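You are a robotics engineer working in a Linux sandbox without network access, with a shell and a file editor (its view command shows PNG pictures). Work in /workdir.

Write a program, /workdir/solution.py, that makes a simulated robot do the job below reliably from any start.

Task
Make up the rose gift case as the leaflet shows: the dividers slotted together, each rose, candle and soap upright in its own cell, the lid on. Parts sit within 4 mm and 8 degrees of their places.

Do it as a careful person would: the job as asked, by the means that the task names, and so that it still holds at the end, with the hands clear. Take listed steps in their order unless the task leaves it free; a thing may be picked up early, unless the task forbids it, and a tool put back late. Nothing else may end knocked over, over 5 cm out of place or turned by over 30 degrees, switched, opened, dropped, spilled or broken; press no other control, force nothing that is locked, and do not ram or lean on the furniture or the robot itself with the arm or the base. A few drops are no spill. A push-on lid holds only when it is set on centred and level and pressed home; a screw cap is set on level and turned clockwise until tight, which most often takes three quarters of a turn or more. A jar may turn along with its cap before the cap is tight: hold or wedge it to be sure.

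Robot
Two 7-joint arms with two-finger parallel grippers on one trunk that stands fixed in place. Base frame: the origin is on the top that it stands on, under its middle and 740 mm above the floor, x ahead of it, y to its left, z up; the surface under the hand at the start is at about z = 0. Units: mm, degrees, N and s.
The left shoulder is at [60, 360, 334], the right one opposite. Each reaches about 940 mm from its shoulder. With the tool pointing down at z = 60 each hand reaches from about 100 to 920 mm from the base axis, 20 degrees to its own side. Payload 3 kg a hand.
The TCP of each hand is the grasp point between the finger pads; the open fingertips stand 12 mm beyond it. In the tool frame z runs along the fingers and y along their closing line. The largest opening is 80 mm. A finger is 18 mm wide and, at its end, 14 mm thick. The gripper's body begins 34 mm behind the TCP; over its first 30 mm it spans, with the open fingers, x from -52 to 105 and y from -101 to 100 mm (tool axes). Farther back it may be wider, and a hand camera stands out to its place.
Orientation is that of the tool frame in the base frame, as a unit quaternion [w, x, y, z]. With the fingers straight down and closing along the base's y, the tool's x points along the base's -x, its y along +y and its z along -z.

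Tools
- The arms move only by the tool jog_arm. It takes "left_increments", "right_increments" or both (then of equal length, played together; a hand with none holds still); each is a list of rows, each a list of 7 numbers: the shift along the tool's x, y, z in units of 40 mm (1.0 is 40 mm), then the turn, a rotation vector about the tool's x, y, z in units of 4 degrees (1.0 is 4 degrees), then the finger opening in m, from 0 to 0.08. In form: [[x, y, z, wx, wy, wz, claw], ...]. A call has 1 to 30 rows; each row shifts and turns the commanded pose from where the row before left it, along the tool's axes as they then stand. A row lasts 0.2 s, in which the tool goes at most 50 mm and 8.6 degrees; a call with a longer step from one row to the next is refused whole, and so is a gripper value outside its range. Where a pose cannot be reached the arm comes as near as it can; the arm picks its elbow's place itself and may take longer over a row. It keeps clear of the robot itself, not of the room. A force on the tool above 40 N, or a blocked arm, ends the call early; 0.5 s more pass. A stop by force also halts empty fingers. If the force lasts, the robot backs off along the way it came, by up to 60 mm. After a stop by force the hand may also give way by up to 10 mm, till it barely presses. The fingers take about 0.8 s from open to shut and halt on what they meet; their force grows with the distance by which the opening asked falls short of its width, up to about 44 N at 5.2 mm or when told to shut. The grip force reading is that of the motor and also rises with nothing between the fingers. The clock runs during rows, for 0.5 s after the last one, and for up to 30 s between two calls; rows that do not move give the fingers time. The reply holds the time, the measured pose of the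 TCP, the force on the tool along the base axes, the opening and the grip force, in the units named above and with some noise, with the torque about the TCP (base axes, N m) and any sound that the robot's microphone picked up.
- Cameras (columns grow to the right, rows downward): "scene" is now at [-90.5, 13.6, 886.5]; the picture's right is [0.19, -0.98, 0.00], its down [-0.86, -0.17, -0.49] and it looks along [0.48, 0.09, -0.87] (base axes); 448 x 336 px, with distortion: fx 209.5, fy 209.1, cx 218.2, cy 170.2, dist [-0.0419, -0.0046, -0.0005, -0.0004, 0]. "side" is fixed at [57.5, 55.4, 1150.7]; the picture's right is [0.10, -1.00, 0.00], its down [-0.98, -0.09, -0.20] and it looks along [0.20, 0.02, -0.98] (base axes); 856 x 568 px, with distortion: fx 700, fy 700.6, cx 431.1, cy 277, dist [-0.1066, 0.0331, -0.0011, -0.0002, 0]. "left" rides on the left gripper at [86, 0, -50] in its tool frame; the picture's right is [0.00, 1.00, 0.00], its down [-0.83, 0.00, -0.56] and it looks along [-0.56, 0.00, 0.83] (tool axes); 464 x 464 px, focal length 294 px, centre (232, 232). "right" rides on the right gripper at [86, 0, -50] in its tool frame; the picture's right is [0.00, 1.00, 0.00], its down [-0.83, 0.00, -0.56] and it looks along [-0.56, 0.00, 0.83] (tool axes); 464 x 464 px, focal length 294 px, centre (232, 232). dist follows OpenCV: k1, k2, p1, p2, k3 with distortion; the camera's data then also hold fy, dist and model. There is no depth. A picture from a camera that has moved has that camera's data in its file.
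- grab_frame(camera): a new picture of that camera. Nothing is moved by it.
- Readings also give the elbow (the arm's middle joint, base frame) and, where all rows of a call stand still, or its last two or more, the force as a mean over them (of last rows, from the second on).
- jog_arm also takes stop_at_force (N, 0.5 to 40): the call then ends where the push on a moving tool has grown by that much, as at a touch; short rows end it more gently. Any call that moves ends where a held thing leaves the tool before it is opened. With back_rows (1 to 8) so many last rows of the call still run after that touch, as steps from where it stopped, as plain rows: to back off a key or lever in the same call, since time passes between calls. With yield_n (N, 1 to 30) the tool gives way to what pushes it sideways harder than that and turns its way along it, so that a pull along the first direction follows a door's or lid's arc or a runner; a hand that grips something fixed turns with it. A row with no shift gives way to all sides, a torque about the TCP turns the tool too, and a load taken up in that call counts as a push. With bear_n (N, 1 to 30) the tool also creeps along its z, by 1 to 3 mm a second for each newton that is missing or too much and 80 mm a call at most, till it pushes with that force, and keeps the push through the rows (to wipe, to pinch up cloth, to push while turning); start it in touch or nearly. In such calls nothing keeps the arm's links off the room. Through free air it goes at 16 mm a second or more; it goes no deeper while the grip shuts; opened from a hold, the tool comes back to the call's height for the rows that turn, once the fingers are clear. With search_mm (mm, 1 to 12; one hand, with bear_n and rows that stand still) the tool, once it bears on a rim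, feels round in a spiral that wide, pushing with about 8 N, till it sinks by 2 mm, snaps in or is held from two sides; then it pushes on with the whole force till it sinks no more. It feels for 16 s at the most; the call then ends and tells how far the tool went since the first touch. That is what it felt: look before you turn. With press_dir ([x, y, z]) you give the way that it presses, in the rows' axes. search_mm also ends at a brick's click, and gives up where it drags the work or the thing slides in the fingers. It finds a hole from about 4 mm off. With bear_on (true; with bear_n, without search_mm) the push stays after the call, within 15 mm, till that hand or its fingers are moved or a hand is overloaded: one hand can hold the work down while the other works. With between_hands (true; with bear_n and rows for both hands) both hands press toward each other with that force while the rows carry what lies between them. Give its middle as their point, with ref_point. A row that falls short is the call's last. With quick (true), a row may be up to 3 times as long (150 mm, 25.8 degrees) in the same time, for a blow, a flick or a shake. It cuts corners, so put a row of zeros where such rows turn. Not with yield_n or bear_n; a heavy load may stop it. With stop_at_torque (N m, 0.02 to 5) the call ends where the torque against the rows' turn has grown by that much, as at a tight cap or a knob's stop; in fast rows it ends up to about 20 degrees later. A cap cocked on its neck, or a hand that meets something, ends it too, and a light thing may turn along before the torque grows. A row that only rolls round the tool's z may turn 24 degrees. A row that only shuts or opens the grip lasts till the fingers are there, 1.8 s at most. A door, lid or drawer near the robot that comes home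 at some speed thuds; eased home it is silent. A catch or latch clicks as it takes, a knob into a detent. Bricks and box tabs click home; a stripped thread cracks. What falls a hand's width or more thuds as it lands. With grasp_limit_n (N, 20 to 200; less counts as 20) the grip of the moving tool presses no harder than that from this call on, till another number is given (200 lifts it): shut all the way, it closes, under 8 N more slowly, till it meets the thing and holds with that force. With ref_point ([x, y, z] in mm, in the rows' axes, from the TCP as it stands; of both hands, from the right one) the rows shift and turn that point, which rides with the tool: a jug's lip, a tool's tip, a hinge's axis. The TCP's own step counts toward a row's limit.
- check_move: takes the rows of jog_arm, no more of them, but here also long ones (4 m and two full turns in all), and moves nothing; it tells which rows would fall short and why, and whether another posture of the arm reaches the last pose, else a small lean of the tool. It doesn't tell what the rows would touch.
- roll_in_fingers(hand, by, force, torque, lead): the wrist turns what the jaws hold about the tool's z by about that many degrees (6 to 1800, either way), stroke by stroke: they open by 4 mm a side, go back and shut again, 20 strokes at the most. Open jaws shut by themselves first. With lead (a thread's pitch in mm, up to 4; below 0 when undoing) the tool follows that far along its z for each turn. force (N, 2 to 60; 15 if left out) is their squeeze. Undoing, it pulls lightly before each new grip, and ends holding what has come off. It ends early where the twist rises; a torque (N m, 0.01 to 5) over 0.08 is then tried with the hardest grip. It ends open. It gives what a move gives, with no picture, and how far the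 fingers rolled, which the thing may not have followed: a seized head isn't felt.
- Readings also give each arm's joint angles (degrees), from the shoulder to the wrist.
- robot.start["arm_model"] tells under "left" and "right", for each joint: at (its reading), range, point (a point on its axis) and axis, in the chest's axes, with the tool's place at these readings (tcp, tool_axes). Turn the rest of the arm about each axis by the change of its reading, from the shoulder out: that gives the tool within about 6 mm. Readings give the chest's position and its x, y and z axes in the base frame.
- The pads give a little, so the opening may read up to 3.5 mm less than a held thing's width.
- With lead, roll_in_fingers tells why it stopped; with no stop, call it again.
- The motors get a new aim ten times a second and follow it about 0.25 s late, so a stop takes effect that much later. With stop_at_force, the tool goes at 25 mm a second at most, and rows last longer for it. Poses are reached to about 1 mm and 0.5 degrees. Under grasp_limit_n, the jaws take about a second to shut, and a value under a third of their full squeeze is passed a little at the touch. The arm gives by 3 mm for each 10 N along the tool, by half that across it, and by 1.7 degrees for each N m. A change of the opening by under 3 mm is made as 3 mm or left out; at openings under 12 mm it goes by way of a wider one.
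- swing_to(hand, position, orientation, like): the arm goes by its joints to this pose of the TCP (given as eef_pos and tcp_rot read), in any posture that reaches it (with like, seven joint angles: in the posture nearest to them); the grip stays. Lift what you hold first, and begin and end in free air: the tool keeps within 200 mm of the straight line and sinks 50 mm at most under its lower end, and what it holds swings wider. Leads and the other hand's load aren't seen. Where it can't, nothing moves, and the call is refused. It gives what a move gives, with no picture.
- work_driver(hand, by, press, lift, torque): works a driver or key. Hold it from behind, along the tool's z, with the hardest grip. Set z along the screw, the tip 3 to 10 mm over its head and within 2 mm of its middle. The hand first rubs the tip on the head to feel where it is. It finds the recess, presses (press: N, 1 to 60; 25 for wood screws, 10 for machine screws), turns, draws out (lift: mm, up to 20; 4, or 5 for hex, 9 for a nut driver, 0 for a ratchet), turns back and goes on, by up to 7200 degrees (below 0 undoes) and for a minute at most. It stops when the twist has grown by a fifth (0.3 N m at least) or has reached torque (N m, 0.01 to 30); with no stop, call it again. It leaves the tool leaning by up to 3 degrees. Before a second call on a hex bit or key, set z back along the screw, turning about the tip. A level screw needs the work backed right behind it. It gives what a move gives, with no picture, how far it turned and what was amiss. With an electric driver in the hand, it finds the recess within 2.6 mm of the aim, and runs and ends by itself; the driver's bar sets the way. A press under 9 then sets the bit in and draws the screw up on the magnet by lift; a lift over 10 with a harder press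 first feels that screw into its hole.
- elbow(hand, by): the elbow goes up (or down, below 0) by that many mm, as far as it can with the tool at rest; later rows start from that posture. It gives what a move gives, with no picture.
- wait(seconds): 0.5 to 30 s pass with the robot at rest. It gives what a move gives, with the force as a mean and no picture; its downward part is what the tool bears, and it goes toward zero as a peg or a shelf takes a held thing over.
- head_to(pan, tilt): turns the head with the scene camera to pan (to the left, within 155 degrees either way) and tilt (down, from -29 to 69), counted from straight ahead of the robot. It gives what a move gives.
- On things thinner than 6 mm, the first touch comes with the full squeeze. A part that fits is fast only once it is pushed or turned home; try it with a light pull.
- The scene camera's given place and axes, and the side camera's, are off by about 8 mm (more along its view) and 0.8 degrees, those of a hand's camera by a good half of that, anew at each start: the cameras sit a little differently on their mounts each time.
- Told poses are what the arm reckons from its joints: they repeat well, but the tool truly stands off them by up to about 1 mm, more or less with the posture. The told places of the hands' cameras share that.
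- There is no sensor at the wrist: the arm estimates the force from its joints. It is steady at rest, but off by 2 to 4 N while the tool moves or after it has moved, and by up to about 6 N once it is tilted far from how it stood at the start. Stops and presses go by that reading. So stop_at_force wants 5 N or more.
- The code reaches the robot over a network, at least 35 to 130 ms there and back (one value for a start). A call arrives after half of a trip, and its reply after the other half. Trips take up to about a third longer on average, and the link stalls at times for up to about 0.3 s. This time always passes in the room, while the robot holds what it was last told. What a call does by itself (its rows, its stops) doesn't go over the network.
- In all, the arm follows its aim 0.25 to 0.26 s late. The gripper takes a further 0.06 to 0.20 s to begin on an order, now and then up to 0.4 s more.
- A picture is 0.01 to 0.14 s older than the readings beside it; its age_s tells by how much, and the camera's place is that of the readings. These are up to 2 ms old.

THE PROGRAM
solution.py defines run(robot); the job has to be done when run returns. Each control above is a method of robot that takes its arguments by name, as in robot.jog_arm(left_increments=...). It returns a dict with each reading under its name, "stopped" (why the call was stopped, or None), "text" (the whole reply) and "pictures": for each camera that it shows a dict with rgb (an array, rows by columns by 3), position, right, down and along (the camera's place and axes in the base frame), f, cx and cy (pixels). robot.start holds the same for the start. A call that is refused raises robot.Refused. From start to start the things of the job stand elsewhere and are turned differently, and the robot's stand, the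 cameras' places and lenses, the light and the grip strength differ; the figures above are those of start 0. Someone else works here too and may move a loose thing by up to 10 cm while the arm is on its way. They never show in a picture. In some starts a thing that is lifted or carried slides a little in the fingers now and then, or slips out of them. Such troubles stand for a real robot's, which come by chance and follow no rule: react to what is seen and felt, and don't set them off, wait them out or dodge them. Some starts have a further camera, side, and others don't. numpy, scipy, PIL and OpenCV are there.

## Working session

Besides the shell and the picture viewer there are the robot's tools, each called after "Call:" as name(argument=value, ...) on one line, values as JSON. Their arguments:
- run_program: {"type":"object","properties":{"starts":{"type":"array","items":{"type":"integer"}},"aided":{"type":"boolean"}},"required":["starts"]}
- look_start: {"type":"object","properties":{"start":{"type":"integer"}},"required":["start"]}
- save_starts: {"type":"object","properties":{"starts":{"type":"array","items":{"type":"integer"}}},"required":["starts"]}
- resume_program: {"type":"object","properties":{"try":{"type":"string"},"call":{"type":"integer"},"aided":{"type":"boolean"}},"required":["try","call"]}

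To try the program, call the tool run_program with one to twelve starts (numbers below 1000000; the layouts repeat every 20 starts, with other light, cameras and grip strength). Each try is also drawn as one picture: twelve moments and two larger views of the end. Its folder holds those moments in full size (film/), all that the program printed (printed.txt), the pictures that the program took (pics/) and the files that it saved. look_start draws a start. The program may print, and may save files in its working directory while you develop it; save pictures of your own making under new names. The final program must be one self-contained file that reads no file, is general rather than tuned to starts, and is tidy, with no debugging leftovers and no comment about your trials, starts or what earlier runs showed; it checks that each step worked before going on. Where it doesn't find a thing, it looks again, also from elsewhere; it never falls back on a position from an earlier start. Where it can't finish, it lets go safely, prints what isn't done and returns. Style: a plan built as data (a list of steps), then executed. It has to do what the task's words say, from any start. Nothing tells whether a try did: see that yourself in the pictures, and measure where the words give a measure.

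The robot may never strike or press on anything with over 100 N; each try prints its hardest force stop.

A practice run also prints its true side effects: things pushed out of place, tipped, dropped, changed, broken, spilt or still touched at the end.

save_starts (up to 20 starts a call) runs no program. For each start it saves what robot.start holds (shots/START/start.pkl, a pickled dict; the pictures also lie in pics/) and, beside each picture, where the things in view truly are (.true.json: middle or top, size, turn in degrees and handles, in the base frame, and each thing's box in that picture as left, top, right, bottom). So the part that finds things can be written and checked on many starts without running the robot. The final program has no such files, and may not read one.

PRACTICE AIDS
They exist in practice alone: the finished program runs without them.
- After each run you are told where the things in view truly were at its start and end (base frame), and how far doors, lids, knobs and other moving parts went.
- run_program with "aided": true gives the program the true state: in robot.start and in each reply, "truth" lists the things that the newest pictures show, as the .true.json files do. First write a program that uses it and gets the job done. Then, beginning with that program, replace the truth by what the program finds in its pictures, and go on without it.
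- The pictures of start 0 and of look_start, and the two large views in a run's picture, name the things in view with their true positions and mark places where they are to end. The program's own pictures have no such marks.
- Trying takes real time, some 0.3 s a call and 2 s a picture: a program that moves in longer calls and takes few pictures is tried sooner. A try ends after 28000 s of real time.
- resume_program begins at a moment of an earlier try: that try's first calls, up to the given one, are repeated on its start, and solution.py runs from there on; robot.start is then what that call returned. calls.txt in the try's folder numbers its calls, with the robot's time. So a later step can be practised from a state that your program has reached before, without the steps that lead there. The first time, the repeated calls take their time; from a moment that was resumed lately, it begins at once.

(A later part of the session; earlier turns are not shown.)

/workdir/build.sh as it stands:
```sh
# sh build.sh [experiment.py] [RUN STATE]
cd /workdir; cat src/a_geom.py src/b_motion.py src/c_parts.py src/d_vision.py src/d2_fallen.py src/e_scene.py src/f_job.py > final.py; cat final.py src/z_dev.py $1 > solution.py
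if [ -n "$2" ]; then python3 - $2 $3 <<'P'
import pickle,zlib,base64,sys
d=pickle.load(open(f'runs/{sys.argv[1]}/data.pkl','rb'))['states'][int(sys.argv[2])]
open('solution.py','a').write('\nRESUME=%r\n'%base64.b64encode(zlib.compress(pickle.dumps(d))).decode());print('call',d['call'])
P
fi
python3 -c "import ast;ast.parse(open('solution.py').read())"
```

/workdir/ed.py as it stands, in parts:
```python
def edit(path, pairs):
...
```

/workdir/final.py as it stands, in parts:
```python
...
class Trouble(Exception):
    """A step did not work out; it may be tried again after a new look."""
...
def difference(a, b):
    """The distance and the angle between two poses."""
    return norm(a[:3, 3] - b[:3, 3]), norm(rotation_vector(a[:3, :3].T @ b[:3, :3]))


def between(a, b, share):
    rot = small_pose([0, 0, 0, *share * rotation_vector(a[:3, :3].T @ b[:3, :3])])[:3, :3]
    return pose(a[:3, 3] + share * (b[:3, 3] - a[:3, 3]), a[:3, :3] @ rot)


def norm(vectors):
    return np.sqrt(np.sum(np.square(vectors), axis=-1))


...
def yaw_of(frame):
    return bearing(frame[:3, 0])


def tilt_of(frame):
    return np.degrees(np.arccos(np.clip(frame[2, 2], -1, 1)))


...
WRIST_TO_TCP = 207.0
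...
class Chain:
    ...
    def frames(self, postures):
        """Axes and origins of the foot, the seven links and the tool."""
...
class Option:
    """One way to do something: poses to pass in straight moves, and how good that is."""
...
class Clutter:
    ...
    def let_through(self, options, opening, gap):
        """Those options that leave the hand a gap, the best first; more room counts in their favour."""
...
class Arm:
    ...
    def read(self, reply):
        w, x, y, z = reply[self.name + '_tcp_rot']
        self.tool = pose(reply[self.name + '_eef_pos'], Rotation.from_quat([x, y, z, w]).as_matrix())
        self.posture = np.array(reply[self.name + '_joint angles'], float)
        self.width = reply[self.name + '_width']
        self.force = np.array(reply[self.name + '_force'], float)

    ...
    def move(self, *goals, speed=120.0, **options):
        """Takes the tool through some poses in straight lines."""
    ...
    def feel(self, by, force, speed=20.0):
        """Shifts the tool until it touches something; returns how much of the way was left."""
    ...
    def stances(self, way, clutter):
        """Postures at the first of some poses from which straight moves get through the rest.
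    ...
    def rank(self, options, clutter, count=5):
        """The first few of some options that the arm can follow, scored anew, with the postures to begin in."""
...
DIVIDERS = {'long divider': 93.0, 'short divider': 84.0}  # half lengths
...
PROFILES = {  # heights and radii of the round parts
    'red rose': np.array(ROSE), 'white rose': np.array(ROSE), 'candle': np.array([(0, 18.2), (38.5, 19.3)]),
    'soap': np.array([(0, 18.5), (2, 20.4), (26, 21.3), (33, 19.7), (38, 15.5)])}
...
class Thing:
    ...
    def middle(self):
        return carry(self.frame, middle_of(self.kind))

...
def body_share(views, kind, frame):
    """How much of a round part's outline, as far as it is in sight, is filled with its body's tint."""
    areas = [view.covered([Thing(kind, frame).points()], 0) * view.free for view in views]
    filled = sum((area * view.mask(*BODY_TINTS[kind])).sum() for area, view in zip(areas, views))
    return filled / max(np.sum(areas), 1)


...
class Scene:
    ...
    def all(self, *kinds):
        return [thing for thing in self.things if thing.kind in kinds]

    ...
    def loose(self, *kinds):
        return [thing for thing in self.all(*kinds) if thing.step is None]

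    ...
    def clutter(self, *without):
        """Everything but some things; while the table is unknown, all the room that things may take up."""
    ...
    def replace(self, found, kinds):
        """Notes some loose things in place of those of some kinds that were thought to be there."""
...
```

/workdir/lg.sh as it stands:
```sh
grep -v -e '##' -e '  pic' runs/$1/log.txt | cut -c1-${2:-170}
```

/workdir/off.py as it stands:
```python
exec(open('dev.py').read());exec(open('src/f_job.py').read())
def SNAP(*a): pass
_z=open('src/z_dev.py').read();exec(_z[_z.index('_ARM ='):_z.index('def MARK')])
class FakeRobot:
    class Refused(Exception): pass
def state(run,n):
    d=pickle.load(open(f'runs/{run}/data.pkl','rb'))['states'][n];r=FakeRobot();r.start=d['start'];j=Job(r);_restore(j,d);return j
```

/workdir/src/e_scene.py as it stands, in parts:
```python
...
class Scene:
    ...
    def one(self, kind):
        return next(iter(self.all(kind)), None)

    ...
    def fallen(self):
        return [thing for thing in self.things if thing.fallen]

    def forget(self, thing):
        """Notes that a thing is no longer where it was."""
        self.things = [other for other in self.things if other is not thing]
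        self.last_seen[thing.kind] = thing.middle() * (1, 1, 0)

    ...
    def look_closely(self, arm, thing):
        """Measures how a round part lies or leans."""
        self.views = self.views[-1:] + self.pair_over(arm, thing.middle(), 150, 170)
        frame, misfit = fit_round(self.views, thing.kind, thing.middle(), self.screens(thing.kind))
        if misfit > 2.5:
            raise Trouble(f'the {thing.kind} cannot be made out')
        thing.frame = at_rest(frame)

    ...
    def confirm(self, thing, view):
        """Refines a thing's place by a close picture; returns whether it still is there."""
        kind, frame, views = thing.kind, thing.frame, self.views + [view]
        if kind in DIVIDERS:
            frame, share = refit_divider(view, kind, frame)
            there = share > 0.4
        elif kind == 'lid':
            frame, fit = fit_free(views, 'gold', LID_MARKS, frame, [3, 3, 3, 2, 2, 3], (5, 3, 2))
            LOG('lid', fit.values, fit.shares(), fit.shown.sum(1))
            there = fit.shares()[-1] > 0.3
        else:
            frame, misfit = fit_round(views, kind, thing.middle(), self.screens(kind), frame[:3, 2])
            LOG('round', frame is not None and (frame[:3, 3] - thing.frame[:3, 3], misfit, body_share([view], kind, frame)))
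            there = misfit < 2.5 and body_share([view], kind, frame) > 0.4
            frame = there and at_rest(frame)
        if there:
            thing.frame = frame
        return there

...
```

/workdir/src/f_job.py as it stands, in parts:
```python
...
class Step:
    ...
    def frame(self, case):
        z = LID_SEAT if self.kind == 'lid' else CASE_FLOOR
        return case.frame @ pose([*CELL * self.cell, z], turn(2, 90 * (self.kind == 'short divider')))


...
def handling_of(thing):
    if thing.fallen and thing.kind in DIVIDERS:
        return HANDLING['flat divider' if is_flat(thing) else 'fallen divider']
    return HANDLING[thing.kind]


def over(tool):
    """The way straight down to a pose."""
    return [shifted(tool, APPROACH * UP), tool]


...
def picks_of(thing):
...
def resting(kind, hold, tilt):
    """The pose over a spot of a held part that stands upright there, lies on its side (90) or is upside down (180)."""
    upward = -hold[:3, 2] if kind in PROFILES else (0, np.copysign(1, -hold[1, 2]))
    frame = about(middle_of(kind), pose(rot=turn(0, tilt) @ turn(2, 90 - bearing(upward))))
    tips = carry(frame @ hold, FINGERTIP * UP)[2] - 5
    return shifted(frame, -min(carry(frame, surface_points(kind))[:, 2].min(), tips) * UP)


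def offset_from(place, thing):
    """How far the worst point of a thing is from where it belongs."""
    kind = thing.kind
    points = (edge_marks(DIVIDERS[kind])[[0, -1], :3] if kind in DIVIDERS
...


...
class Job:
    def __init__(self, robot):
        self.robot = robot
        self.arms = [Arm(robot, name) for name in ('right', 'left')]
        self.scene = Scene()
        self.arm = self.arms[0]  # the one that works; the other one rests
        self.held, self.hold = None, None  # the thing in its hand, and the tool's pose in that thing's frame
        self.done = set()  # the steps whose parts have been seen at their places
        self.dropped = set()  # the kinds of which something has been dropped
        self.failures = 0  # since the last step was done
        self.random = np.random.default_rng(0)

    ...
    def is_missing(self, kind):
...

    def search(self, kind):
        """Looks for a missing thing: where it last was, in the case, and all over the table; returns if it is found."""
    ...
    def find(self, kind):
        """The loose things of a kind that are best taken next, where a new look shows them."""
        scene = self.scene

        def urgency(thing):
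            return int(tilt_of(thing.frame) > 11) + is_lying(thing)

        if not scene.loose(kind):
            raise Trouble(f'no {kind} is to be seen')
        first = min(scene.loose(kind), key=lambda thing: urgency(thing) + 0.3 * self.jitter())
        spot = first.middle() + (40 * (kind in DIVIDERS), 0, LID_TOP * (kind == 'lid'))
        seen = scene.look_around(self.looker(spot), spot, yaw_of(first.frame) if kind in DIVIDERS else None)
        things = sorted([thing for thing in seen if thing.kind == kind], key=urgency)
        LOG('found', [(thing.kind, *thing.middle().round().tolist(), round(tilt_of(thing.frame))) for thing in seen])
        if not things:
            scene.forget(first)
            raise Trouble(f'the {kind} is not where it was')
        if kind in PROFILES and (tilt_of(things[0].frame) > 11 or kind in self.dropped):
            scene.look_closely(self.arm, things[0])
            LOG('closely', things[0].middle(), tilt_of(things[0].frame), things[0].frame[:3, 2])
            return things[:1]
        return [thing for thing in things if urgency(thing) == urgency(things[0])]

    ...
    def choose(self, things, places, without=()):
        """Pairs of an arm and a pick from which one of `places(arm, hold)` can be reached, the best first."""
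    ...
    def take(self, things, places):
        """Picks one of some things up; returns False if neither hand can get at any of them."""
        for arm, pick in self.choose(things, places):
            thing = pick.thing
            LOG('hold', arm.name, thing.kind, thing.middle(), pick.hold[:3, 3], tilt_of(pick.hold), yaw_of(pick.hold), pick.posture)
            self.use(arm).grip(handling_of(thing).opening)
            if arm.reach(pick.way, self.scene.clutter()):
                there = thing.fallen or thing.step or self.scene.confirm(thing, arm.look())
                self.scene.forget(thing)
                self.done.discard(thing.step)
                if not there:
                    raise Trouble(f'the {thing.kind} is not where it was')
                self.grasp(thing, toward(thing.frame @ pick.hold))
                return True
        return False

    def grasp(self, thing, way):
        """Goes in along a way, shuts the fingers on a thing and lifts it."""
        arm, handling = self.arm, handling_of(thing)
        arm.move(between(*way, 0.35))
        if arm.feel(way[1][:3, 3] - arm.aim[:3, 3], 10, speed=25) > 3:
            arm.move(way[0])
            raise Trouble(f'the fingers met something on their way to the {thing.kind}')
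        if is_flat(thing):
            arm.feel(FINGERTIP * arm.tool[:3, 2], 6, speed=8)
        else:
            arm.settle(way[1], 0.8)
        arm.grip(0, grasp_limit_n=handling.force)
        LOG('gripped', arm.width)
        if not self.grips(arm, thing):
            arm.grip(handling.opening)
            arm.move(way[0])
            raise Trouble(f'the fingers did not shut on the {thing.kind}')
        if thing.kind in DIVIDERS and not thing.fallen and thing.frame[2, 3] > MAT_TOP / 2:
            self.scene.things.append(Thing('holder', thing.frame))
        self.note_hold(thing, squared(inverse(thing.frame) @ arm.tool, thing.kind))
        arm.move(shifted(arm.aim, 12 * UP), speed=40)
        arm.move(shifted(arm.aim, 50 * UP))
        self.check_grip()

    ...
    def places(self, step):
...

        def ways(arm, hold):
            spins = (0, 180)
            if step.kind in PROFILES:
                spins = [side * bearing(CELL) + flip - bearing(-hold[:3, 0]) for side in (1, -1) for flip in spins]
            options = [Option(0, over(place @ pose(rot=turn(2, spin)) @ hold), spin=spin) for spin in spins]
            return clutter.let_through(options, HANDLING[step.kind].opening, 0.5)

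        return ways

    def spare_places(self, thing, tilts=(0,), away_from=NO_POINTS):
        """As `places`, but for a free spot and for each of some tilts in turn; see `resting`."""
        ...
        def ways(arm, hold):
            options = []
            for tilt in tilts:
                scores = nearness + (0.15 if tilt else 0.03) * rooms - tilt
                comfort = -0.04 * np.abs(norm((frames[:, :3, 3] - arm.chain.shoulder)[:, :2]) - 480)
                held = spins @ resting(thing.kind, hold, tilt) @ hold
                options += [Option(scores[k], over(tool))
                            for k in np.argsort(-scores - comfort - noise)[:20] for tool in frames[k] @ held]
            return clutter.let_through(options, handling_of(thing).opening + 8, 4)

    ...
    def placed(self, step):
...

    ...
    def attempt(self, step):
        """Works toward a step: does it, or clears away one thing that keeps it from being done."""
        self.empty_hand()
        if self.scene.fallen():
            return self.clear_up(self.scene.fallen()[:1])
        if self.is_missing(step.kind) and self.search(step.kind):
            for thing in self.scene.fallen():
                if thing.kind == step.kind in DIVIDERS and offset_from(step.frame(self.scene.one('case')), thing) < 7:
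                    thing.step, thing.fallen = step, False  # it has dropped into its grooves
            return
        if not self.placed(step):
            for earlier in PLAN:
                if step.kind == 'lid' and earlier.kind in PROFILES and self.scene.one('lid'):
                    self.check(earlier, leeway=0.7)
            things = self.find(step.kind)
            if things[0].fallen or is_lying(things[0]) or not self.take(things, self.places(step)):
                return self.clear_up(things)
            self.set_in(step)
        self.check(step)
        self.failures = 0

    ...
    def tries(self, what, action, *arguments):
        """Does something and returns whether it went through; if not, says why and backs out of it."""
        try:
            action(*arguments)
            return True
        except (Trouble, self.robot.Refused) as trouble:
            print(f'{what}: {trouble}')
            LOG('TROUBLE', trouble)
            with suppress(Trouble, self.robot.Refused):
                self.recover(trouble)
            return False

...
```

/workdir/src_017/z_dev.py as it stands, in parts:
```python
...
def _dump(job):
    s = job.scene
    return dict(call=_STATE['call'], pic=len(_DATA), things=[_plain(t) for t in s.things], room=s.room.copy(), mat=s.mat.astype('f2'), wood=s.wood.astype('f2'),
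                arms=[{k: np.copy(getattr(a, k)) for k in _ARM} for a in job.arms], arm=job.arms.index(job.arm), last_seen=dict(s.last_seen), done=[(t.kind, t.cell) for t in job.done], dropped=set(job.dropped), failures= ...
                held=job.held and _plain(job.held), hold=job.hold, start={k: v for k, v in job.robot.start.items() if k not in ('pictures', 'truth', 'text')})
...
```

View /workdir/runs/018_start11/film.png

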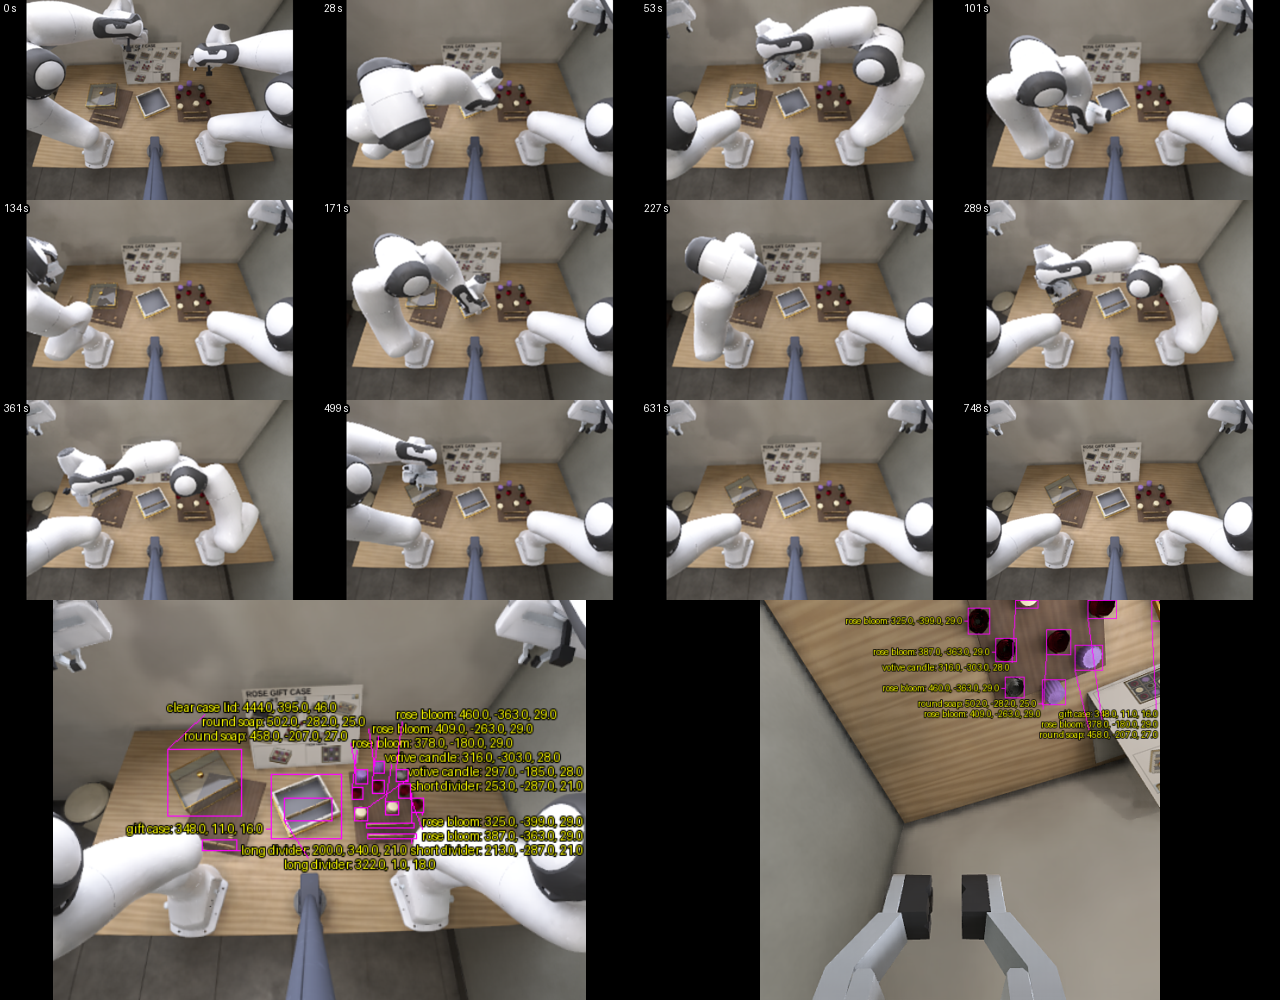

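```bash
cd /workdir && sed -n '/state 3 call/,/state 6 call/p' runs/018_start11/log.txt | cut -c1-200; cat > e.py <<'E'
exec(open('off.py').read())
LOG=print
j=state('018_start11',1);s=j.scene
for t in s.things: print(t.kind,t.middle().round(),round(tilt_of(t.frame)),round(yaw_of(t.frame)),t.step)
th=[t for t in s.loose('long divider') if t.middle()[0]<250]
others=[t for t in s.all('lid',*PROFILES) if not t.step]
P=picks_of(th[0]);print(len(P))
cl=s.clutter(th[0],*others);L=cl.let_through(P,12,2);pl=j.spare_places(th[0]);cl=s.clutter(*others)
for p in L:
  for a in j.arms:
    st=a.stances(p.way,cl)
    if st: 
        O=pl(a,p.hold);print(a.name,p.hold[:3,3],round(tilt_of(p.hold)),round(yaw_of(p.hold)),round(st[0][0]),st[0][1].round(),len(O),len(a.rank(O,cl,4)))
E
python3 e.py
```

```text
  state 3 call 135 
  ## 136 swing l 181.7 [348.1 322.6 208. ] [ 24  -9 -16 147  -2  80   4] 0 F [ 1.8 -2.8 -0.8] w 12.2  
  pic 28 attempt/find/look_around/pair_over
  ## 140 jog_a l 184.6 [314.6 409.5 223.3] [ 14 -24 -30 156  -2  77 -20] 5 F [ 2.3 -2.3 -0.4] w 12.2  
  pic 29 attempt/find/look_around/pair_over
found [('long divider', 200.0, 341.0, 21.0, 0)]
choose 62 []
choose 62 []
choose 102 [('l', 17), ('l', 11), ('l', 25)]
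choose 8 [('l', 86), ('l', 86), ('l', 89)]
hold left lid [393.3 377.7   6.9] [ 0.   0.  71.5] 180.0 -45.0 [ 62.4 -42.  -80.  163.4 -64.3  46.6 -94.1]
  ## 143 jog_a l 195.9 [314.8 409.4 223.2] [ 14 -24 -30 156  -2  77 -20] 2 F [ 2.3 -2.4 -0.5] w 44.2  
  ## 144 swing l 198.5 [392.2 377.6 138.9] [ 62 -40 -79 164 -62  45 -95] 0 F [-0.2  0.9 -0.3] w 44.2  
  pic 30 attempt/clear_up/make_room/set_aside/take
lid [ 0.9 -0.3  0.1  0.7 -0.6  0.3] [0.7 0.8 0.9] [225 222 236]
  ## 148 jog_a l 200.7 [393.7 379.1 116.7] [ 68 -35 -86 163 -64  40 -93] 2 F [1. 0. 0.] w 44.2  
  ## 149 jog_a l 202.8 [393.8 378.7  77.7] [  82  -31 -103  161  -72   33  -88] 8 F [ 0.6 -1.6  0.6] w 44.2  
  ## 150 jog_a l 203.6 [393.6 377.9  78.8] [  82  -32 -102  161  -71   33  -89] 1 F [ 0.2 -2.3 -0.2] w 44.2  
  ## 151 jog_a l 204.3 [393.6 377.7  78.8] [  82  -31 -102  161  -72   33  -88] 1 F [ 0.2 -1.2 -0.1] w 44.2  
  ## 152 jog_a l 205.8 [393.7 377.7  78.7] [  82  -31 -102  161  -72   33  -88] 2 F [ 0.4 -0.7 -0.2] w 21.6  
gripped 21.6
  ## 153 jog_a l 206.8 [392.6 378.6  89.9] [ 77 -32 -97 162 -69  34 -90] 2 F [ 0.3 -1.1 -5.3] w 21.6  
  ## 154 jog_a l 208.1 [393.1 378.3 140.1] [ 62 -38 -78 163 -60  44 -96] 4 F [ 1.1 -1.  -5.3] w 21.6  
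  ## 156 jog_a l 210.6 [445.3 376.4 135.3] [ 76 -24 -86 156 -46  36 -56] 13 F [-1.5  0.3 -0.7] w 0.0 stopped in row 7 (left hand): the held thing left the tool; the commanded pose is now the measured 
TROUBLE the left arm stopped in row 7 (left hand): the held thing left the tool; the commanded pose is now the measured one
===== long divider at (0, -0.5)
  state 4 call 156 
  ## 157 swing l 213.0 [348.8 322.9 208.2] [ 52 -11 -45 147  -6  81   8] 0 F [ 1.3 -1.4 -1. ] w 0.0  
  pic 31 attempt/find/look_around/pair_over
  ## 161 jog_a l 216.0 [313.7 409.4 222.4] [ 36 -34 -54 156 -14  78  -8] 5 F [ 1.7 -3.1 -1. ] w 0.0  
  pic 32 attempt/find/look_around/pair_over
found [('long divider', 200.0, 341.0, 21.0, 0), ('candle', 332.0, 433.0, 30.0, 55)]
choose 97 []
choose 97 []
choose 102 [('l', 43), ('l', 37), ('l', 37)]
  ## 164 swing l 227.3 [400.3 404.5 109.9] [ 78  33 -72 145  14  59  11] 0 F [-0.4 -1.6  0.4] w 0.0  
  pic 33 clear_up/make_room/look_closely/pair_over
  ## 167 swing l 231.2 [376.4 492.  109.6] [ 13  13 -43 144  30  65 -46] 0 F [ 0.8 -2.5 -1.2] w 0.0  
  pic 34 clear_up/make_room/look_closely/pair_over
choose 72 [('r', 88), ('r', 78), ('r', 74), ('l', 59), ('l', 32), ('l', 31)]
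hold right candle [325.9 422.5  28. ] [ 0.   0.  40.5] 170.0 -75.0 [ 48.8  75.2  48.5  47.4 -45.4  63.3 -22.4]
  ## 170 swing l 238.2 [399.8 470.1 560.9] [-13 -33  -3 117  -2  96   4] 0 F [ 0.9 -0.7 -1.8] w 0.0  
  ## 171 jog_a r 239.5 [ 400.2 -470.   559.9] [-13 -33  -3 117  -2  96   4] 2 F [-0.2  0.1 -0.8] w 53.0  
  ## 172 swing r 241.7 [581.6  92.3 572. ] [17 15 29 72 -9 73  4] 0 F [-0.1 -1.5 -0.8] w 53.0  
  ## 173 swing r 243.9 [327.5 416.  108.1] [ 58  68  26  49 -21  58 -29] 0 F [-0.2 -1.8 -0.7] w 53.0  
  pic 35 attempt/clear_up/make_room/set_aside/take
round (array([0.6, 0.6, 0.1]), np.float64(1.0812432042695417), np.float32(0.4217563))
  ## 177 jog_a r 246.1 [327.9 418.3  87. ] [ 58  72  25  46 -21  58 -30] 2 F [-1.  -0.2  0.8] w 53.0  
  ## 178 jog_a r 247.6 [328.1 420.3  76.7] [ 59  74  25  44 -21  58 -30] 8 F [-1.4  0.1  1. ] w 53.0 stopped in row 5 (right hand): the force on the tool changed by as much as was asked; the commanded
  ## 179 jog_a r 248.8 [327.9 415.7 107.2] [ 57  68  26  49 -20  58 -30] 3 F [-0.8  0.3 -2.5] w 53.0  
TROUBLE the fingers met something on their way to the candle
  ## 180 jog_a r 249.9 [327.6 415.7 130.9] [ 57  66  26  50 -20  59 -29] 3 F [ 0.1  0.3 -1.5] w 53.0  
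===== long divider at (0, -0.5)
  state 5 call 180 
  ## 181 swing r 253.1 [346.7 315.  208.1] [44 52 23 64 20 78 69] 0 F [-1.6  1.2 -2.4] w 53.0  
  pic 36 attempt/find/look_around/pair_over
  ## 184 swing r 258.8 [302.2 338.7 219.8] [ 45  51  34  66  -5  74 -89] 0 F [-0.1  0.  -0.4] w 53.0  
  ## 185 swing r 262.2 [271.3 362.5 243.8] [  46   50   41   67  -20   71 -201] 0 F [-0.4 -0.6 -2.1] w 53.0  
  pic 37 attempt/find/look_around/pair_over
found [('long divider', 200.0, 340.0, 21.0, 0), ('long divider', 361.0, 345.0, 13.0, 0), ('candle', 332.0, 430.0, 28.0, 74)]
choose 144 [('r', 126), ('r', 120), ('r', 119), ('l', 52), ('l', 71), ('l', 49)]
hold right long divider [360.8 344.9  13. ] [-18.   0.  28.] 180.0 180.0 [ 57.4  55.9  12.4  69.6 -12.5  55.8 -51.1]
  ## 188 jog_a r 271.6 [271.5 362.4 243.7] [  46   50   41   67  -20   71 -201] 2 F [-0.1 -0.8 -2.1] w 12.0  
  ## 189 swing r 275.9 [370.1 329.4  87.3] [ 58  56  12  70 -11  55 -51] 0 F [-1.5  0.  -0.4] w 12.0  
  pic 38 attempt/take
divider [-0.  -0.8 -0.1] 61 61 -9.3
  ## 193 jog_a r 278.0 [374.6 325.3  75.9] [ 57  56  12  71 -12  54 -52] 2 F [-6.7  1.2 13. ] w 11.4  
TROUBLE the right arm fell short by 10 mm and 1 degrees
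  ## 194 jog_a r 279.8 [376.4 323.3 121.6] [ 57  52  12  72 -11  58 -52] 6 F [-0.7  0.1 -1.7] w 12.0  
===== long divider at (0, -0.5)
  state 6 call 194 
case [347.  10.   0.] 0 114 None
leaflet [526.   4.   0.] 0 2 None
lid [393. 378.   7.] 1 91 None
short divider [ 213. -286.   21.] 0 90 None
short divider [ 253. -286.   21.] 0 90 None
red rose [ 386. -364.   28.] 0 0 None
red rose [ 324. -400.   20.] 0 0 None
red rose [ 408. -264.   28.] 0 0 None
red rose [ 378. -181.   28.] 0 0 None
soap [ 458. -207.   28.] 0 0 None
soap [ 503. -283.   26.] 29 0 None
white rose [ 459. -362.   26.] 12 1 None
candle [ 315. -303.   28.] 0 0 None
candle [ 296. -185.   28.] 0 0 None
long divider [199. 341.  21.] 0 77 None
holder [239. 332.   8.] 0 77 None
long divider [315. 651.  13.] 0 167 None
102
left [81.    0.   24.49] 135 180 -6 [-10.  -0. -35. 168.  27.  56.   8.] 11 0
left [81.    0.   20.49] 135 180 -7 [-15.   1. -30. 168.  28.  55.   7.] 11 0
left [81.    0.   23.05] 126 180 9 [ -2.  12. -44. 160.  34.  68.  -1.] 8 0
left [81.    0.   19.05] 126 180 8 [ -5.  13. -41. 160.  34.  67.  -2.] 8 0
```

```bash
cd /workdir && cat > e.py <<'E'
exec(open('ed.py').read())
edit('src/f_job.py',[(("        def ways(arm, hold):\n            options = []\n            for tilt in tilts:","            return clutter.let_through(options, handling_of(thing).opening + 8, 4)"),'''        def ways(arm, hold):
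            options = []
            for tilt in tilts:
                scores = nearness + (0.15 if tilt else 0.03) * rooms - tilt
                tools = frames[:, None] @ (spins @ resting(thing.kind, hold, tilt) @ hold)
                wrists = (tools @ (0, 0, -WRIST_TO_TCP, 1))[..., :2] - arm.chain.shoulder[:2]
                costs = 0.04 * np.abs(norm(wrists) - 480) - (scores + noise)[:, None]
                options += [Option(scores[k], over(tools[k, spin]))
                            for k, spin in zip(*np.unravel_index(np.argsort(costs, None)[:160], costs.shape))]
'''),
("""        arm.move(between(*way, 0.35))
        if arm.feel(way[1][:3, 3] - arm.aim[:3, 3], 10, speed=25) > 3:""","""        arm.move(between(*way, 0.05))
        if arm.feel(way[1][:3, 3] - arm.aim[:3, 3], 10, speed=25) > 3:"""),
(("        if self.is_missing(step.kind) and self.search(step.kind):","        if not self.placed(step):"),'''        if any(self.search(kind) for kind in {*self.scene.last_seen, 'lid', step.kind} if self.is_missing(kind)):
            for thing in self.scene.fallen():
                if thing.kind == step.kind in DIVIDERS and offset_from(step.frame(self.scene.one('case')), thing) < 7:
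                    thing.step, thing.fallen = step, False  # it has dropped into its grooves
            return
'''),
])
edit('src/e_scene.py',[("""        if misfit > 2.5:
            raise Trouble(f'the {thing.kind} cannot be made out')""","""        if misfit > 2.5:
            self.forget(thing)
            raise Trouble(f'the {thing.kind} cannot be made out')""")])
E
python3 e.py; cat > e.py <<'E'
exec(open('off.py').read())
LOG=print
for n in (1,3):
  j=state('018_start11',n);s=j.scene
  th=[t for t in s.loose('long divider') if t.middle()[0]<250]
  others=[t for t in s.all('lid',*PROFILES) if not t.step]
  for k in range(3):
    t0=time.time();j.choose(th,j.spare_places(th[0]),others);print(time.time()-t0)
E
python3 e.py; sh lg.sh 018_start2 220 | grep -B12 -A3 TROUBLE; sh lg.sh 018_start14 220 | grep -B12 -A8 TROUBLE; sh lg.sh 018_start9 220 | grep -B8 -A18 TROUBLE
```

```text
choose 102 []
2.689429521560669
choose 102 []
2.6291182041168213
choose 102 []
2.669180393218994
choose 102 [('l', 8), ('l', 2), ('l', 1)]
3.0638341903686523
choose 102 [('l', 8), ('l', 2), ('l', 1)]
3.046248435974121
choose 102 [('l', 8), ('l', 2), ('l', 1)]
3.099493980407715
case [ 0.1 -0.3 -0.8  0.1  0.  -0.1] 0.86
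lowered [ 0.  -0.5  0.4] [ 0.1 -0.2 -0.2]
case [-0.4  0.6 -1.   0.   0.1  0.1] 0.9
case [-0.2  0.3 -0.3  0.  -0.   0.1] 0.91
sunk [ 0.   0.3 -0.2] [-0.   0.  -0.1] [1. 1.] [77 77]
offset 0.43
===== candle at (1, 0)
  state 4 call 211 
found [('red rose', 402.0, -407.0, 28.0, 0), ('red rose', 278.0, -475.0, 22.0, 85), ('red rose', 402.0, -329.0, 28.0, 0), ('red rose', 403.0, -251.0, 28.0, 0), ('soap', 475.0, -329.0, 28.0, 0), ('white rose', 491.0, -405
choose 72 [('r', 14), ('r', 11), ('r', 11), ('l', 109), ('l', 108), ('l', 107)]
hold left candle [ 338.1 -315.    28. ] [ 0.  0. 39.] 180.0 120.0 [65.6 47.6  2.7 80.6 -2.5 51.9  8.9]
round (array([-0. ,  0. ,  0.5]), np.float64(0.5683093300490469), np.float32(0.0))
TROUBLE the candle is not where it was
===== candle at (1, 0)
  state 5 call 224 
===== candle at (1, 0)
  state 6 call 231 
found [('red rose', 279.0, -476.0, 21.0, 85), ('red rose', 402.0, -252.0, 28.0, 0), ('red rose', 403.0, -329.0, 28.0, 0), ('red rose', 403.0, -407.0, 28.0, 0), ('soap', 483.0, -261.0, 28.0, 0), ('white rose', 492.0, -405
TROUBLE the candle is not where it was
===== candle at (1, 0)
  state 7 call 238 
===== candle at (1, 0)
gripped 39.5
case [ 0.1  1.1 -0.1 -0.  -0.1 -0.3] 0.82
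lowered [0.2 1.3 0.1] [0.4 0.3 0.3]
case [ 0.2 -0.5 -0.4  0.   0.   0. ] 0.89
in cell white rose [0.  0.4] 0.35 1.0
offset 0.4
===== red rose at (1, 1)
  state 10 call 396 
found [('red rose', 407.0, -243.0, 28.0, 0), ('red rose', 344.0, -107.0, 28.0, 0)]
choose 144 [('r', 101), ('r', 101), ('r', 101), ('l', 98), ('l', 97), ('l', 97)]
hold right red rose [ 343.7 -107.3   28. ] [ 0.  0. 39.] 180.0 -120.0 [ 46.6   0.8  -4.9 159.8   0.2  19.4 -18.4]
round (array([ 0., -0., -1.]), np.float64(0.687116835633935), np.float32(0.0))
TROUBLE the red rose is not where it was
===== red rose at (1, 1)
  state 11 call 410 
===== red rose at (1, 1)
  state 12 call 418 
found [('red rose', 295.0, -148.0, 28.0, 0), ('red rose', 408.0, -243.0, 28.0, 0), ('red rose', 333.0, -383.0, 22.0, 91), ('red rose', 406.0, -322.0, 28.0, 0)]
choose 216 [('r', 94), ('r', 71), ('r', 51), ('l', 100), ('l', 99), ('l', 99)]
hold left red rose [ 294.8 -148.2   28. ] [ 0.  0. 39.] 180.0 90.0 [ 67.1  22.4  -1.8 125.4   1.3  32.2 -25.7]
round (array([ 0.7, -0.2,  0.6]), np.float64(0.7910441624750586), np.float32(0.9262365))
offset 0.89
===== soap at (0, 1)
  state 6 call 284 
found [('red rose', 342.0, -326.0, 28.0, 0), ('red rose', 346.0, -218.0, 28.0, 0), ('red rose', 397.0, -398.0, 28.0, 0), ('soap', 438.0, -143.0, 20.0, 0), ('soap', 448.0, -300.0, 28.0, 0), ('white rose', 497.0, -417.0, 2
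choose 99 [('r', 101), ('r', 101), ('r', 100), ('l', 87), ('l', 87), ('l', 86)]
hold right soap [ 437.7 -142.9   20. ] [ 0.  0. 39.] 180.0 180.0 [ 31.3   8.9  -1.3 149.8   0.6  21.4  29.5]
round (array([ 0.3, -2.5,  6.1]), np.float64(1.3413074069821818), np.float32(0.93422425))
gripped 27.2
TROUBLE the soap has slipped out
===== soap at (0, 1)
  state 7 call 305 
===== soap at (0, 1)
  state 8 call 312 
found [('red rose', 342.0, -326.0, 28.0, 0), ('red rose', 346.0, -218.0, 28.0, 0), ('red rose', 397.0, -399.0, 28.0, 0), ('soap', 438.0, -134.0, 20.0, 0), ('soap', 448.0, -300.0, 28.0, 0), ('white rose', 497.0, -417.0, 2
closely [ 438.4 -135.8   20. ] 0.0 [0. 0. 1.]
choose 24 [('r', 114), ('r', 109), ('r', 109), ('l', 87), ('l', 85), ('l', 82)]
hold right soap [ 438.4 -135.8   20. ] [ 0.  0. 39.] 180.0 -165.0 [ 33.3   9.4  -2.5 149.    1.1  21.6  14.9]
round (array([-0. ,  0.2,  1.7]), np.float64(1.0199269268279032), np.float32(0.9752277))
gripped 40.0
case [-0.1 -0.2  0.   0.  -0.  -0.1] 0.8
lowered [-1.2  0.8  0.3] [ 0.3  0.5 -0.1]
case [ 0.3 -0.2 -0.4 -0.  -0.   0. ] 0.8
in cell soap [0.8 0. ] 0.73 1.0
offset 0.8
===== soap at (0, -1)
  state 9 call 351 
found [('red rose', 342.0, -326.0, 28.0, 0), ('red rose', 346.0, -218.0, 28.0, 0), ('red rose', 397.0, -399.0, 28.0, 0), ('soap', 448.0, -300.0, 28.0, 0), ('white rose', 497.0, -417.0, 22.0, 84)]
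```

```bash
cd /workdir && grep -h "^round" runs/01[5-8]*/log.txt | python3 -c "
import sys,re,numpy as np
R=[]
for l in sys.stdin:
    n=re.findall(r'-?\d+\.\d*',l.replace('float64','').replace('float32',''))
    if len(n)==5: R.append([float(x) for x in n])
R=np.array(R);d=np.linalg.norm(R[:,:3],axis=1);print(len(R));print(R[np.argsort(-d)[:14]].round(2));print(np.sort(R[:,3])[-8:],np.sort(R[:,4])[:12])
"; sh lg.sh 018_start1 200 | grep -E "=====|hold|put down|closely|offset" | cut -c1-130 | head -90; grep -h "^offset" runs/018*/log.txt | awk '{print $2}' | sort -n | tail -12 | xargs; grep -h "^lowered" runs/018*/log.txt | awk -F'[][]' '{print $4}' | awk '{if($3>2)print}'; grep -h "^pads\|^shift" runs/018*/log.txt | xargs
```

```text
105
[[ 0.3  -2.5   6.1   1.34  0.93]
 [-0.3   1.5   3.7   0.85  0.99]
 [-0.1  -0.3   2.8   0.76  0.98]
 [ 0.2  -0.1   2.7   0.47  0.98]
 [ 0.1   0.4   2.4   0.82  0.93]
 [-0.3  -0.    2.4   0.86  1.  ]
 [ 0.1   0.2  -2.3   0.74  0.94]
 [-0.2  -0.1   2.2   0.71  0.99]
 [ 0.    0.2   2.2   0.71  0.98]
 [ 0.2  -0.9  -1.9   1.42  0.88]
 [-0.2   0.    2.1   0.62  0.99]
 [-0.3   0.1   2.    0.68  0.98]
 [-0.1  -0.1   2.    0.39  0.99]
 [ 0.    0.1   2.    0.6   0.98]]
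[1.10371611 1.10745098 1.1142098  1.22791993 1.29637519 1.34130741
 1.41942866 1.50548484] [0.         0.         0.         0.4217563  0.61566985 0.6250744
 0.6346072  0.6360841  0.64027536 0.648214   0.673445   0.686886  ]
===== long divider at (0, 0.5)
hold right long divider [254.7 377.4  21. ] [-72.   0.  28.] 180.0 180.0 [ 46.6  48.8  32.   89.3 -30.8  51.  -12.1]
offset 0.51
===== long divider at (0, -0.5)
hold left lid [404.8 387.9   7.4] [ 0.   0.  71.5] 180.0 45.0 [ 69.3 -82.2 -87.4 159.1 -85.6  83.6  17.8]
put down at [489.7 399.7  71.1] 179.81
===== long divider at (0, -0.5)
hold right long divider [216.5 366.5  21. ] [-81.    0.   23.1] 126.0 -0.0 [ 61.5  34.3  10.4 115.  125.9  26.7  26.2]
put down at [ 432.9 -494.1   22.8] 126.08
===== long divider at (0, -0.5)
hold right long divider [ 365.2 -448.4   13. ] [-18.    0.   23.7] 168.0 180.0 [ -21.8    3.7    3.7  158.5    5.8   29.5 -170.3]
offset 0.53
===== short divider at (0.5, 0)
hold left short divider [ 267.3 -231.5   21. ] [12. -0. 24.] 180.0 -0.0 [ 65.4  31.4   5.  112.7  -4.4  36.1 -16.5]
offset 0.72
===== short divider at (-0.5, 0)
hold left short divider [ 227.8 -231.5   21. ] [45. -0. 24.] 180.0 -0.0 [ 65.3  26.    7.5 122.6  -6.2  31.8 -12.1]
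offset 0.5
===== candle at (1, 0)
hold left candle [ 328.4 -232.3   28. ] [ 0.  0. 39.] 180.0 120.0 [ 60.6  34.5   5.4 104.3  -4.7  41.4   8.6]
offset 1.2
===== candle at (-1, 0)
hold left candle [ 327.2 -154.2   28. ] [ 0.  0. 39.] 180.0 120.0 [ 60.3  24.9   2.2 121.1  -1.7  34.    3.7]
offset 0.4
===== soap at (0, 1)
hold left soap [ 400.3 -286.9   28. ] [ 0.  0. 39.] 180.0 120.0 [59.7 47.8  3.3 80.3 -3.1 52.   3.9]
offset 1.44
===== soap at (0, -1)
closely [469.7 -99.6  25.4] 16.93 [-0.   0.3  1. ]
hold left soap [469.7 -99.6  25.4] [ 0.  0. 39.] 180.0 75.0 [ 23.   28.4  22.8 124.8   4.5  16.7 -67. ]
offset 0.4
===== white rose at (0, 0)
closely [ 435.7 -384.2   20.1] 80.99 [ 0.1 -1.   0.2]
hold right white rose [ 435.7 -384.2   20.1] [ 0.  0. 28.] 125.0 -84.47 [  95.5  -24.2 -116.4  153.2    3.3   27.7 -119.4]
put down at [ 389.5 -425.4   28. ] 125.04
===== white rose at (0, 0)
closely [ 390.4 -425.9   20. ] 0.0 [0. 0. 1.]
hold right white rose [ 390.4 -425.9   20. ] [ 0.  0. 39.] 180.0 90.0 [ 91.   21.3 -88.7 163.2  54.3  26.6  41.2]
offset 0.89
===== red rose at (1, 1)
hold right red rose [ 478.2 -210.9   28. ] [ 0.  0. 39.] 180.0 150.0 [ 38.    9.  -17.2 148.1   6.7  23.4  44.8]
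offset 1.26
===== red rose at (1, -1)
hold left red rose [ 321.5 -293.2   28. ] [ 0.  0. 39.] 180.0 105.0 [59.6 43.3 10.3 89.2 -9.5 48.3 -1.5]
offset 1.13
===== red rose at (-1, 1)
closely [281.2 -72.5  19.8] 76.05 [-0.   1.   0.2]
hold left red rose [281.2 -72.5  19.8] [ 0.  0. 28.] 120.0 90.23 [ 29.9  18.3  28.9 150.9   2.5  -0.6 -35.7]
put down at [ 390.3 -200.    36.1] 119.97
===== red rose at (-1, 1)
hold left red rose [ 389.9 -200.5   28. ] [ 0.  0. 39.] 180.0 90.0 [ 60.3  34.4  -0.8 104.3   0.7  41.3 -30.9]
offset 0.89
===== red rose at (-1, -1)
closely [ 537.5 -320.1   18.7] 85.09 [ 1.  -0.1  0.1]
hold right red rose [ 537.5 -320.1   18.7] [ 0.  0. 28.] 110.0 175.79 [ 16.3  23.9 -12.1 126.3  10.   45.7   0.8]
put down at [ 520.8 -380.7   19.6] 160.26
===== red rose at (-1, -1)
closely [ 512.3 -372.9   17.2] 83.04 [ 0.7 -0.7  0.1]
hold right red rose [ 512.3 -372.9   17.2] [-7.1  6.9 29.2] 115.0 -44.34 [  -7.8   18.7    1.7  133.    15.3   43.7 -154.3]
put down at [ 457.5 -142.5   37.1] 115.14
===== red rose at (-1, -1)
hold right red rose [ 464.8 -151.7   28. ] [ 0.  0. 39.] 180.0 -150.0 [ 32.8   9.9  -5.2 146.2   2.2  24.   -4.3]
offset 0.89
===== lid
offset 0.89
offset 0.57
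offset 1.6
offset 0.89
offset 1.13
offset 1.65
offset 0.57
offset 1.26
offset 0.89
hold left lid [490.9 399.9   6. ] [ 0.   0.  71.5] 180.0 -0.0 [-18.1   4.1  12.7 146.6  -2.3  32.9 -34.6]
offset 1.75
2.0 2.0 2.0 2.15 2.15 2.15 2.26 2.26 2.4 2.43 2.43 2.43
pads [-0.5 -0.4 0.2 -0.2] [1.] pads [ 0.4 0.9 -0.7 0.1] [1.] shift -0.3 shift -3.3 shift 0.5 shift 0.9 pads [-0.8 -1.1 0.5 -1.2] [1.] pads [-0. -0.4 0.4 0.2] [1.] shift -0.1 pads [ 0.1 -0.4 0.2 -0.4] [1.] pads [ 0.1 0.4 0.3 -0.1] [1.] shift 0.3 shift 0.1 shift 0.7 shift 0.5 pads [1. 1. 0.7 0.8] [1.] pads [0.3 0.9 0.7 0.6] [1.] shift 0.5 shift 0.3 shift -0.1 shift -0.1 pads [ 0.1 -0.8 0.6 -0.1] [1.] pads [0.2 0.8 0.1 0.2] [1.] shift -0.5 shift 0.1 shift 0.7 shift -1.3 pads [ 0.1 -0.4 0.1 0.1] [1.] pads [-0.7 0.6 0.1 0.1] [1.] shift 0.5 shift -0.3 shift 0.7 shift 0.3
```

```bash
cd /workdir && sed -i 's/self\.dropped/self.doubted/g' src/f_job.py && sed -i 's/job\.dropped/job.doubted/g' src/z_dev.py && cat > e.py <<'E'
exec(open('ed.py').read())
edit('src/f_job.py',[("# the kinds of which something has been dropped","# the kinds of which something has been dropped or was not as it seemed"),
("""                if not there:
""","""                if not there:
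                    self.doubted.add(thing.kind)
"""),
("first = min(scene.loose(kind), key=","first = min(reversed(scene.loose(kind)), key="),
("        except (Trouble, self.robot.Refused) as trouble:","        except (Trouble, ValueError, IndexError, self.robot.Refused) as trouble:"),
("            LOG('TROUBLE', trouble)\n","            LOG('TROUBLE', trouble, '' if isinstance(trouble, Trouble) else traceback.format_exc())\n"),
])
edit('src/e_scene.py',[("""            there = misfit < 2.5 and body_share([view], kind, frame) > 0.4
""","""            there = misfit < 2.5 and body_share([view], kind, frame) > 0.5 and difference(frame, thing.frame)[0] < 5
""")])
E
python3 e.py; ls x; cat x/drop.py x/a.py; grep -n "dropped" src/*.py
```

```text
a.py
b.py
c.py
cur.py
drop.py

_INJ = dict(f=None)
_jog = Arm.jog
def jog(self, rows, **o):
    f = _INJ['f']
    if f is not None and _INJ.get('on') and len(rows) > 3 and f < 1:
        n = int(f * len(rows)); wide = min(80, self.width + 10); _INJ['f'] = None
        rows = rows[:n] + [r[:6] + [wide / 1000] for r in rows[n:n + 3]] + [[0.] * 6 + [wide / 1000]] * 2
        _jog(self, rows); self.aim = self.tool; self.grip(0); LOG('INJECTED at', self.tool[:3, 3], f)
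        raise Lost('injected drop')
    return _jog(self, rows, **o)
Arm.jog = jog
_carry = Job.carry_to
def carry_to(self, options):
    if _INJ['f'] is None or _INJ['f'] > 0:
        _INJ['on'] = True
        try: o = _carry(self, options)
        finally: _INJ['on'] = False
    if _INJ['f'] is not None:
        _INJ['f'] = None; a = self.arm
        a.move(shifted(a.aim, _INJ.get('off', np.zeros(3))) @ pose(rot=turn(1, _INJ.get('tip', 0))))
        a.grip(a.width + 10); a.grip(0); LOG('INJECTED at hover', _INJ.get('off'))
        raise Lost('injected drop')
    return o
Job.carry_to = carry_to
def _rng(robot): return np.random.default_rng(int(abs(robot.start['left_eef_pos'][0] * 10 + robot.start['right_eef_pos'][1] * 1000)))
_set_in = Job.set_in; _SEEN = set(); _P = {}
def set_in(self, step):
    rng = _INJ.setdefault('rng', _rng(self.robot))
    if step not in _SEEN and rng.random() < _P.get(step.kind, 0):
        _INJ['f'] = rng.uniform(*_P.get('f', (-0.25, 1.15))); _INJ['off'] = rng.normal(0, 4, 3) * (1, 1, 0)
    _SEEN.add(step)
    return _set_in(self, step)
Job.set_in = set_in

_P.update(dict.fromkeys(DIVIDERS, 1.0))
TRIES_A_STEP = 9
Job.to_do = lambda self: [s for s in PLAN[:4] if s not in self.done]
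src/f_job.py:200:        self.doubted = set()  # the kinds of which something has been dropped or was not as it seemed
src/f_job.py:620:                    thing.step, thing.fallen = step, False  # it has dropped into its grooves
src/z_dev.py:44:                arms=[{k: np.copy(getattr(a, k)) for k in _ARM} for a in job.arms], arm=job.arms.index(job.arm), last_seen=dict(s.last_seen), done=[(t.kind, t.cell) for t in job.done], dropped=set(job.doubted), failures=job.failures,
src/z_dev.py:51:    job.arm = job.arms[d['arm']]; s.last_seen = d.get('last_seen', {}); job.done = {Step(*t) for t in d['done']} if 'done' in d else {t.step for t in s.things if t.step}; job.doubted = d.get('dropped', set()); job.failures = d.get('failures', 0); job.held = d['held'] and mk(d['held']); job.hold = d['hold']
```

```bash
cd /workdir && printf "\n_P.update(dict.fromkeys(PROFILES, 0.35), lid=1.0)\n" > x/d.py && cat x/drop.py x/d.py > x/cur.py && sh build.sh x/cur.py
```

```text
(no output)
```

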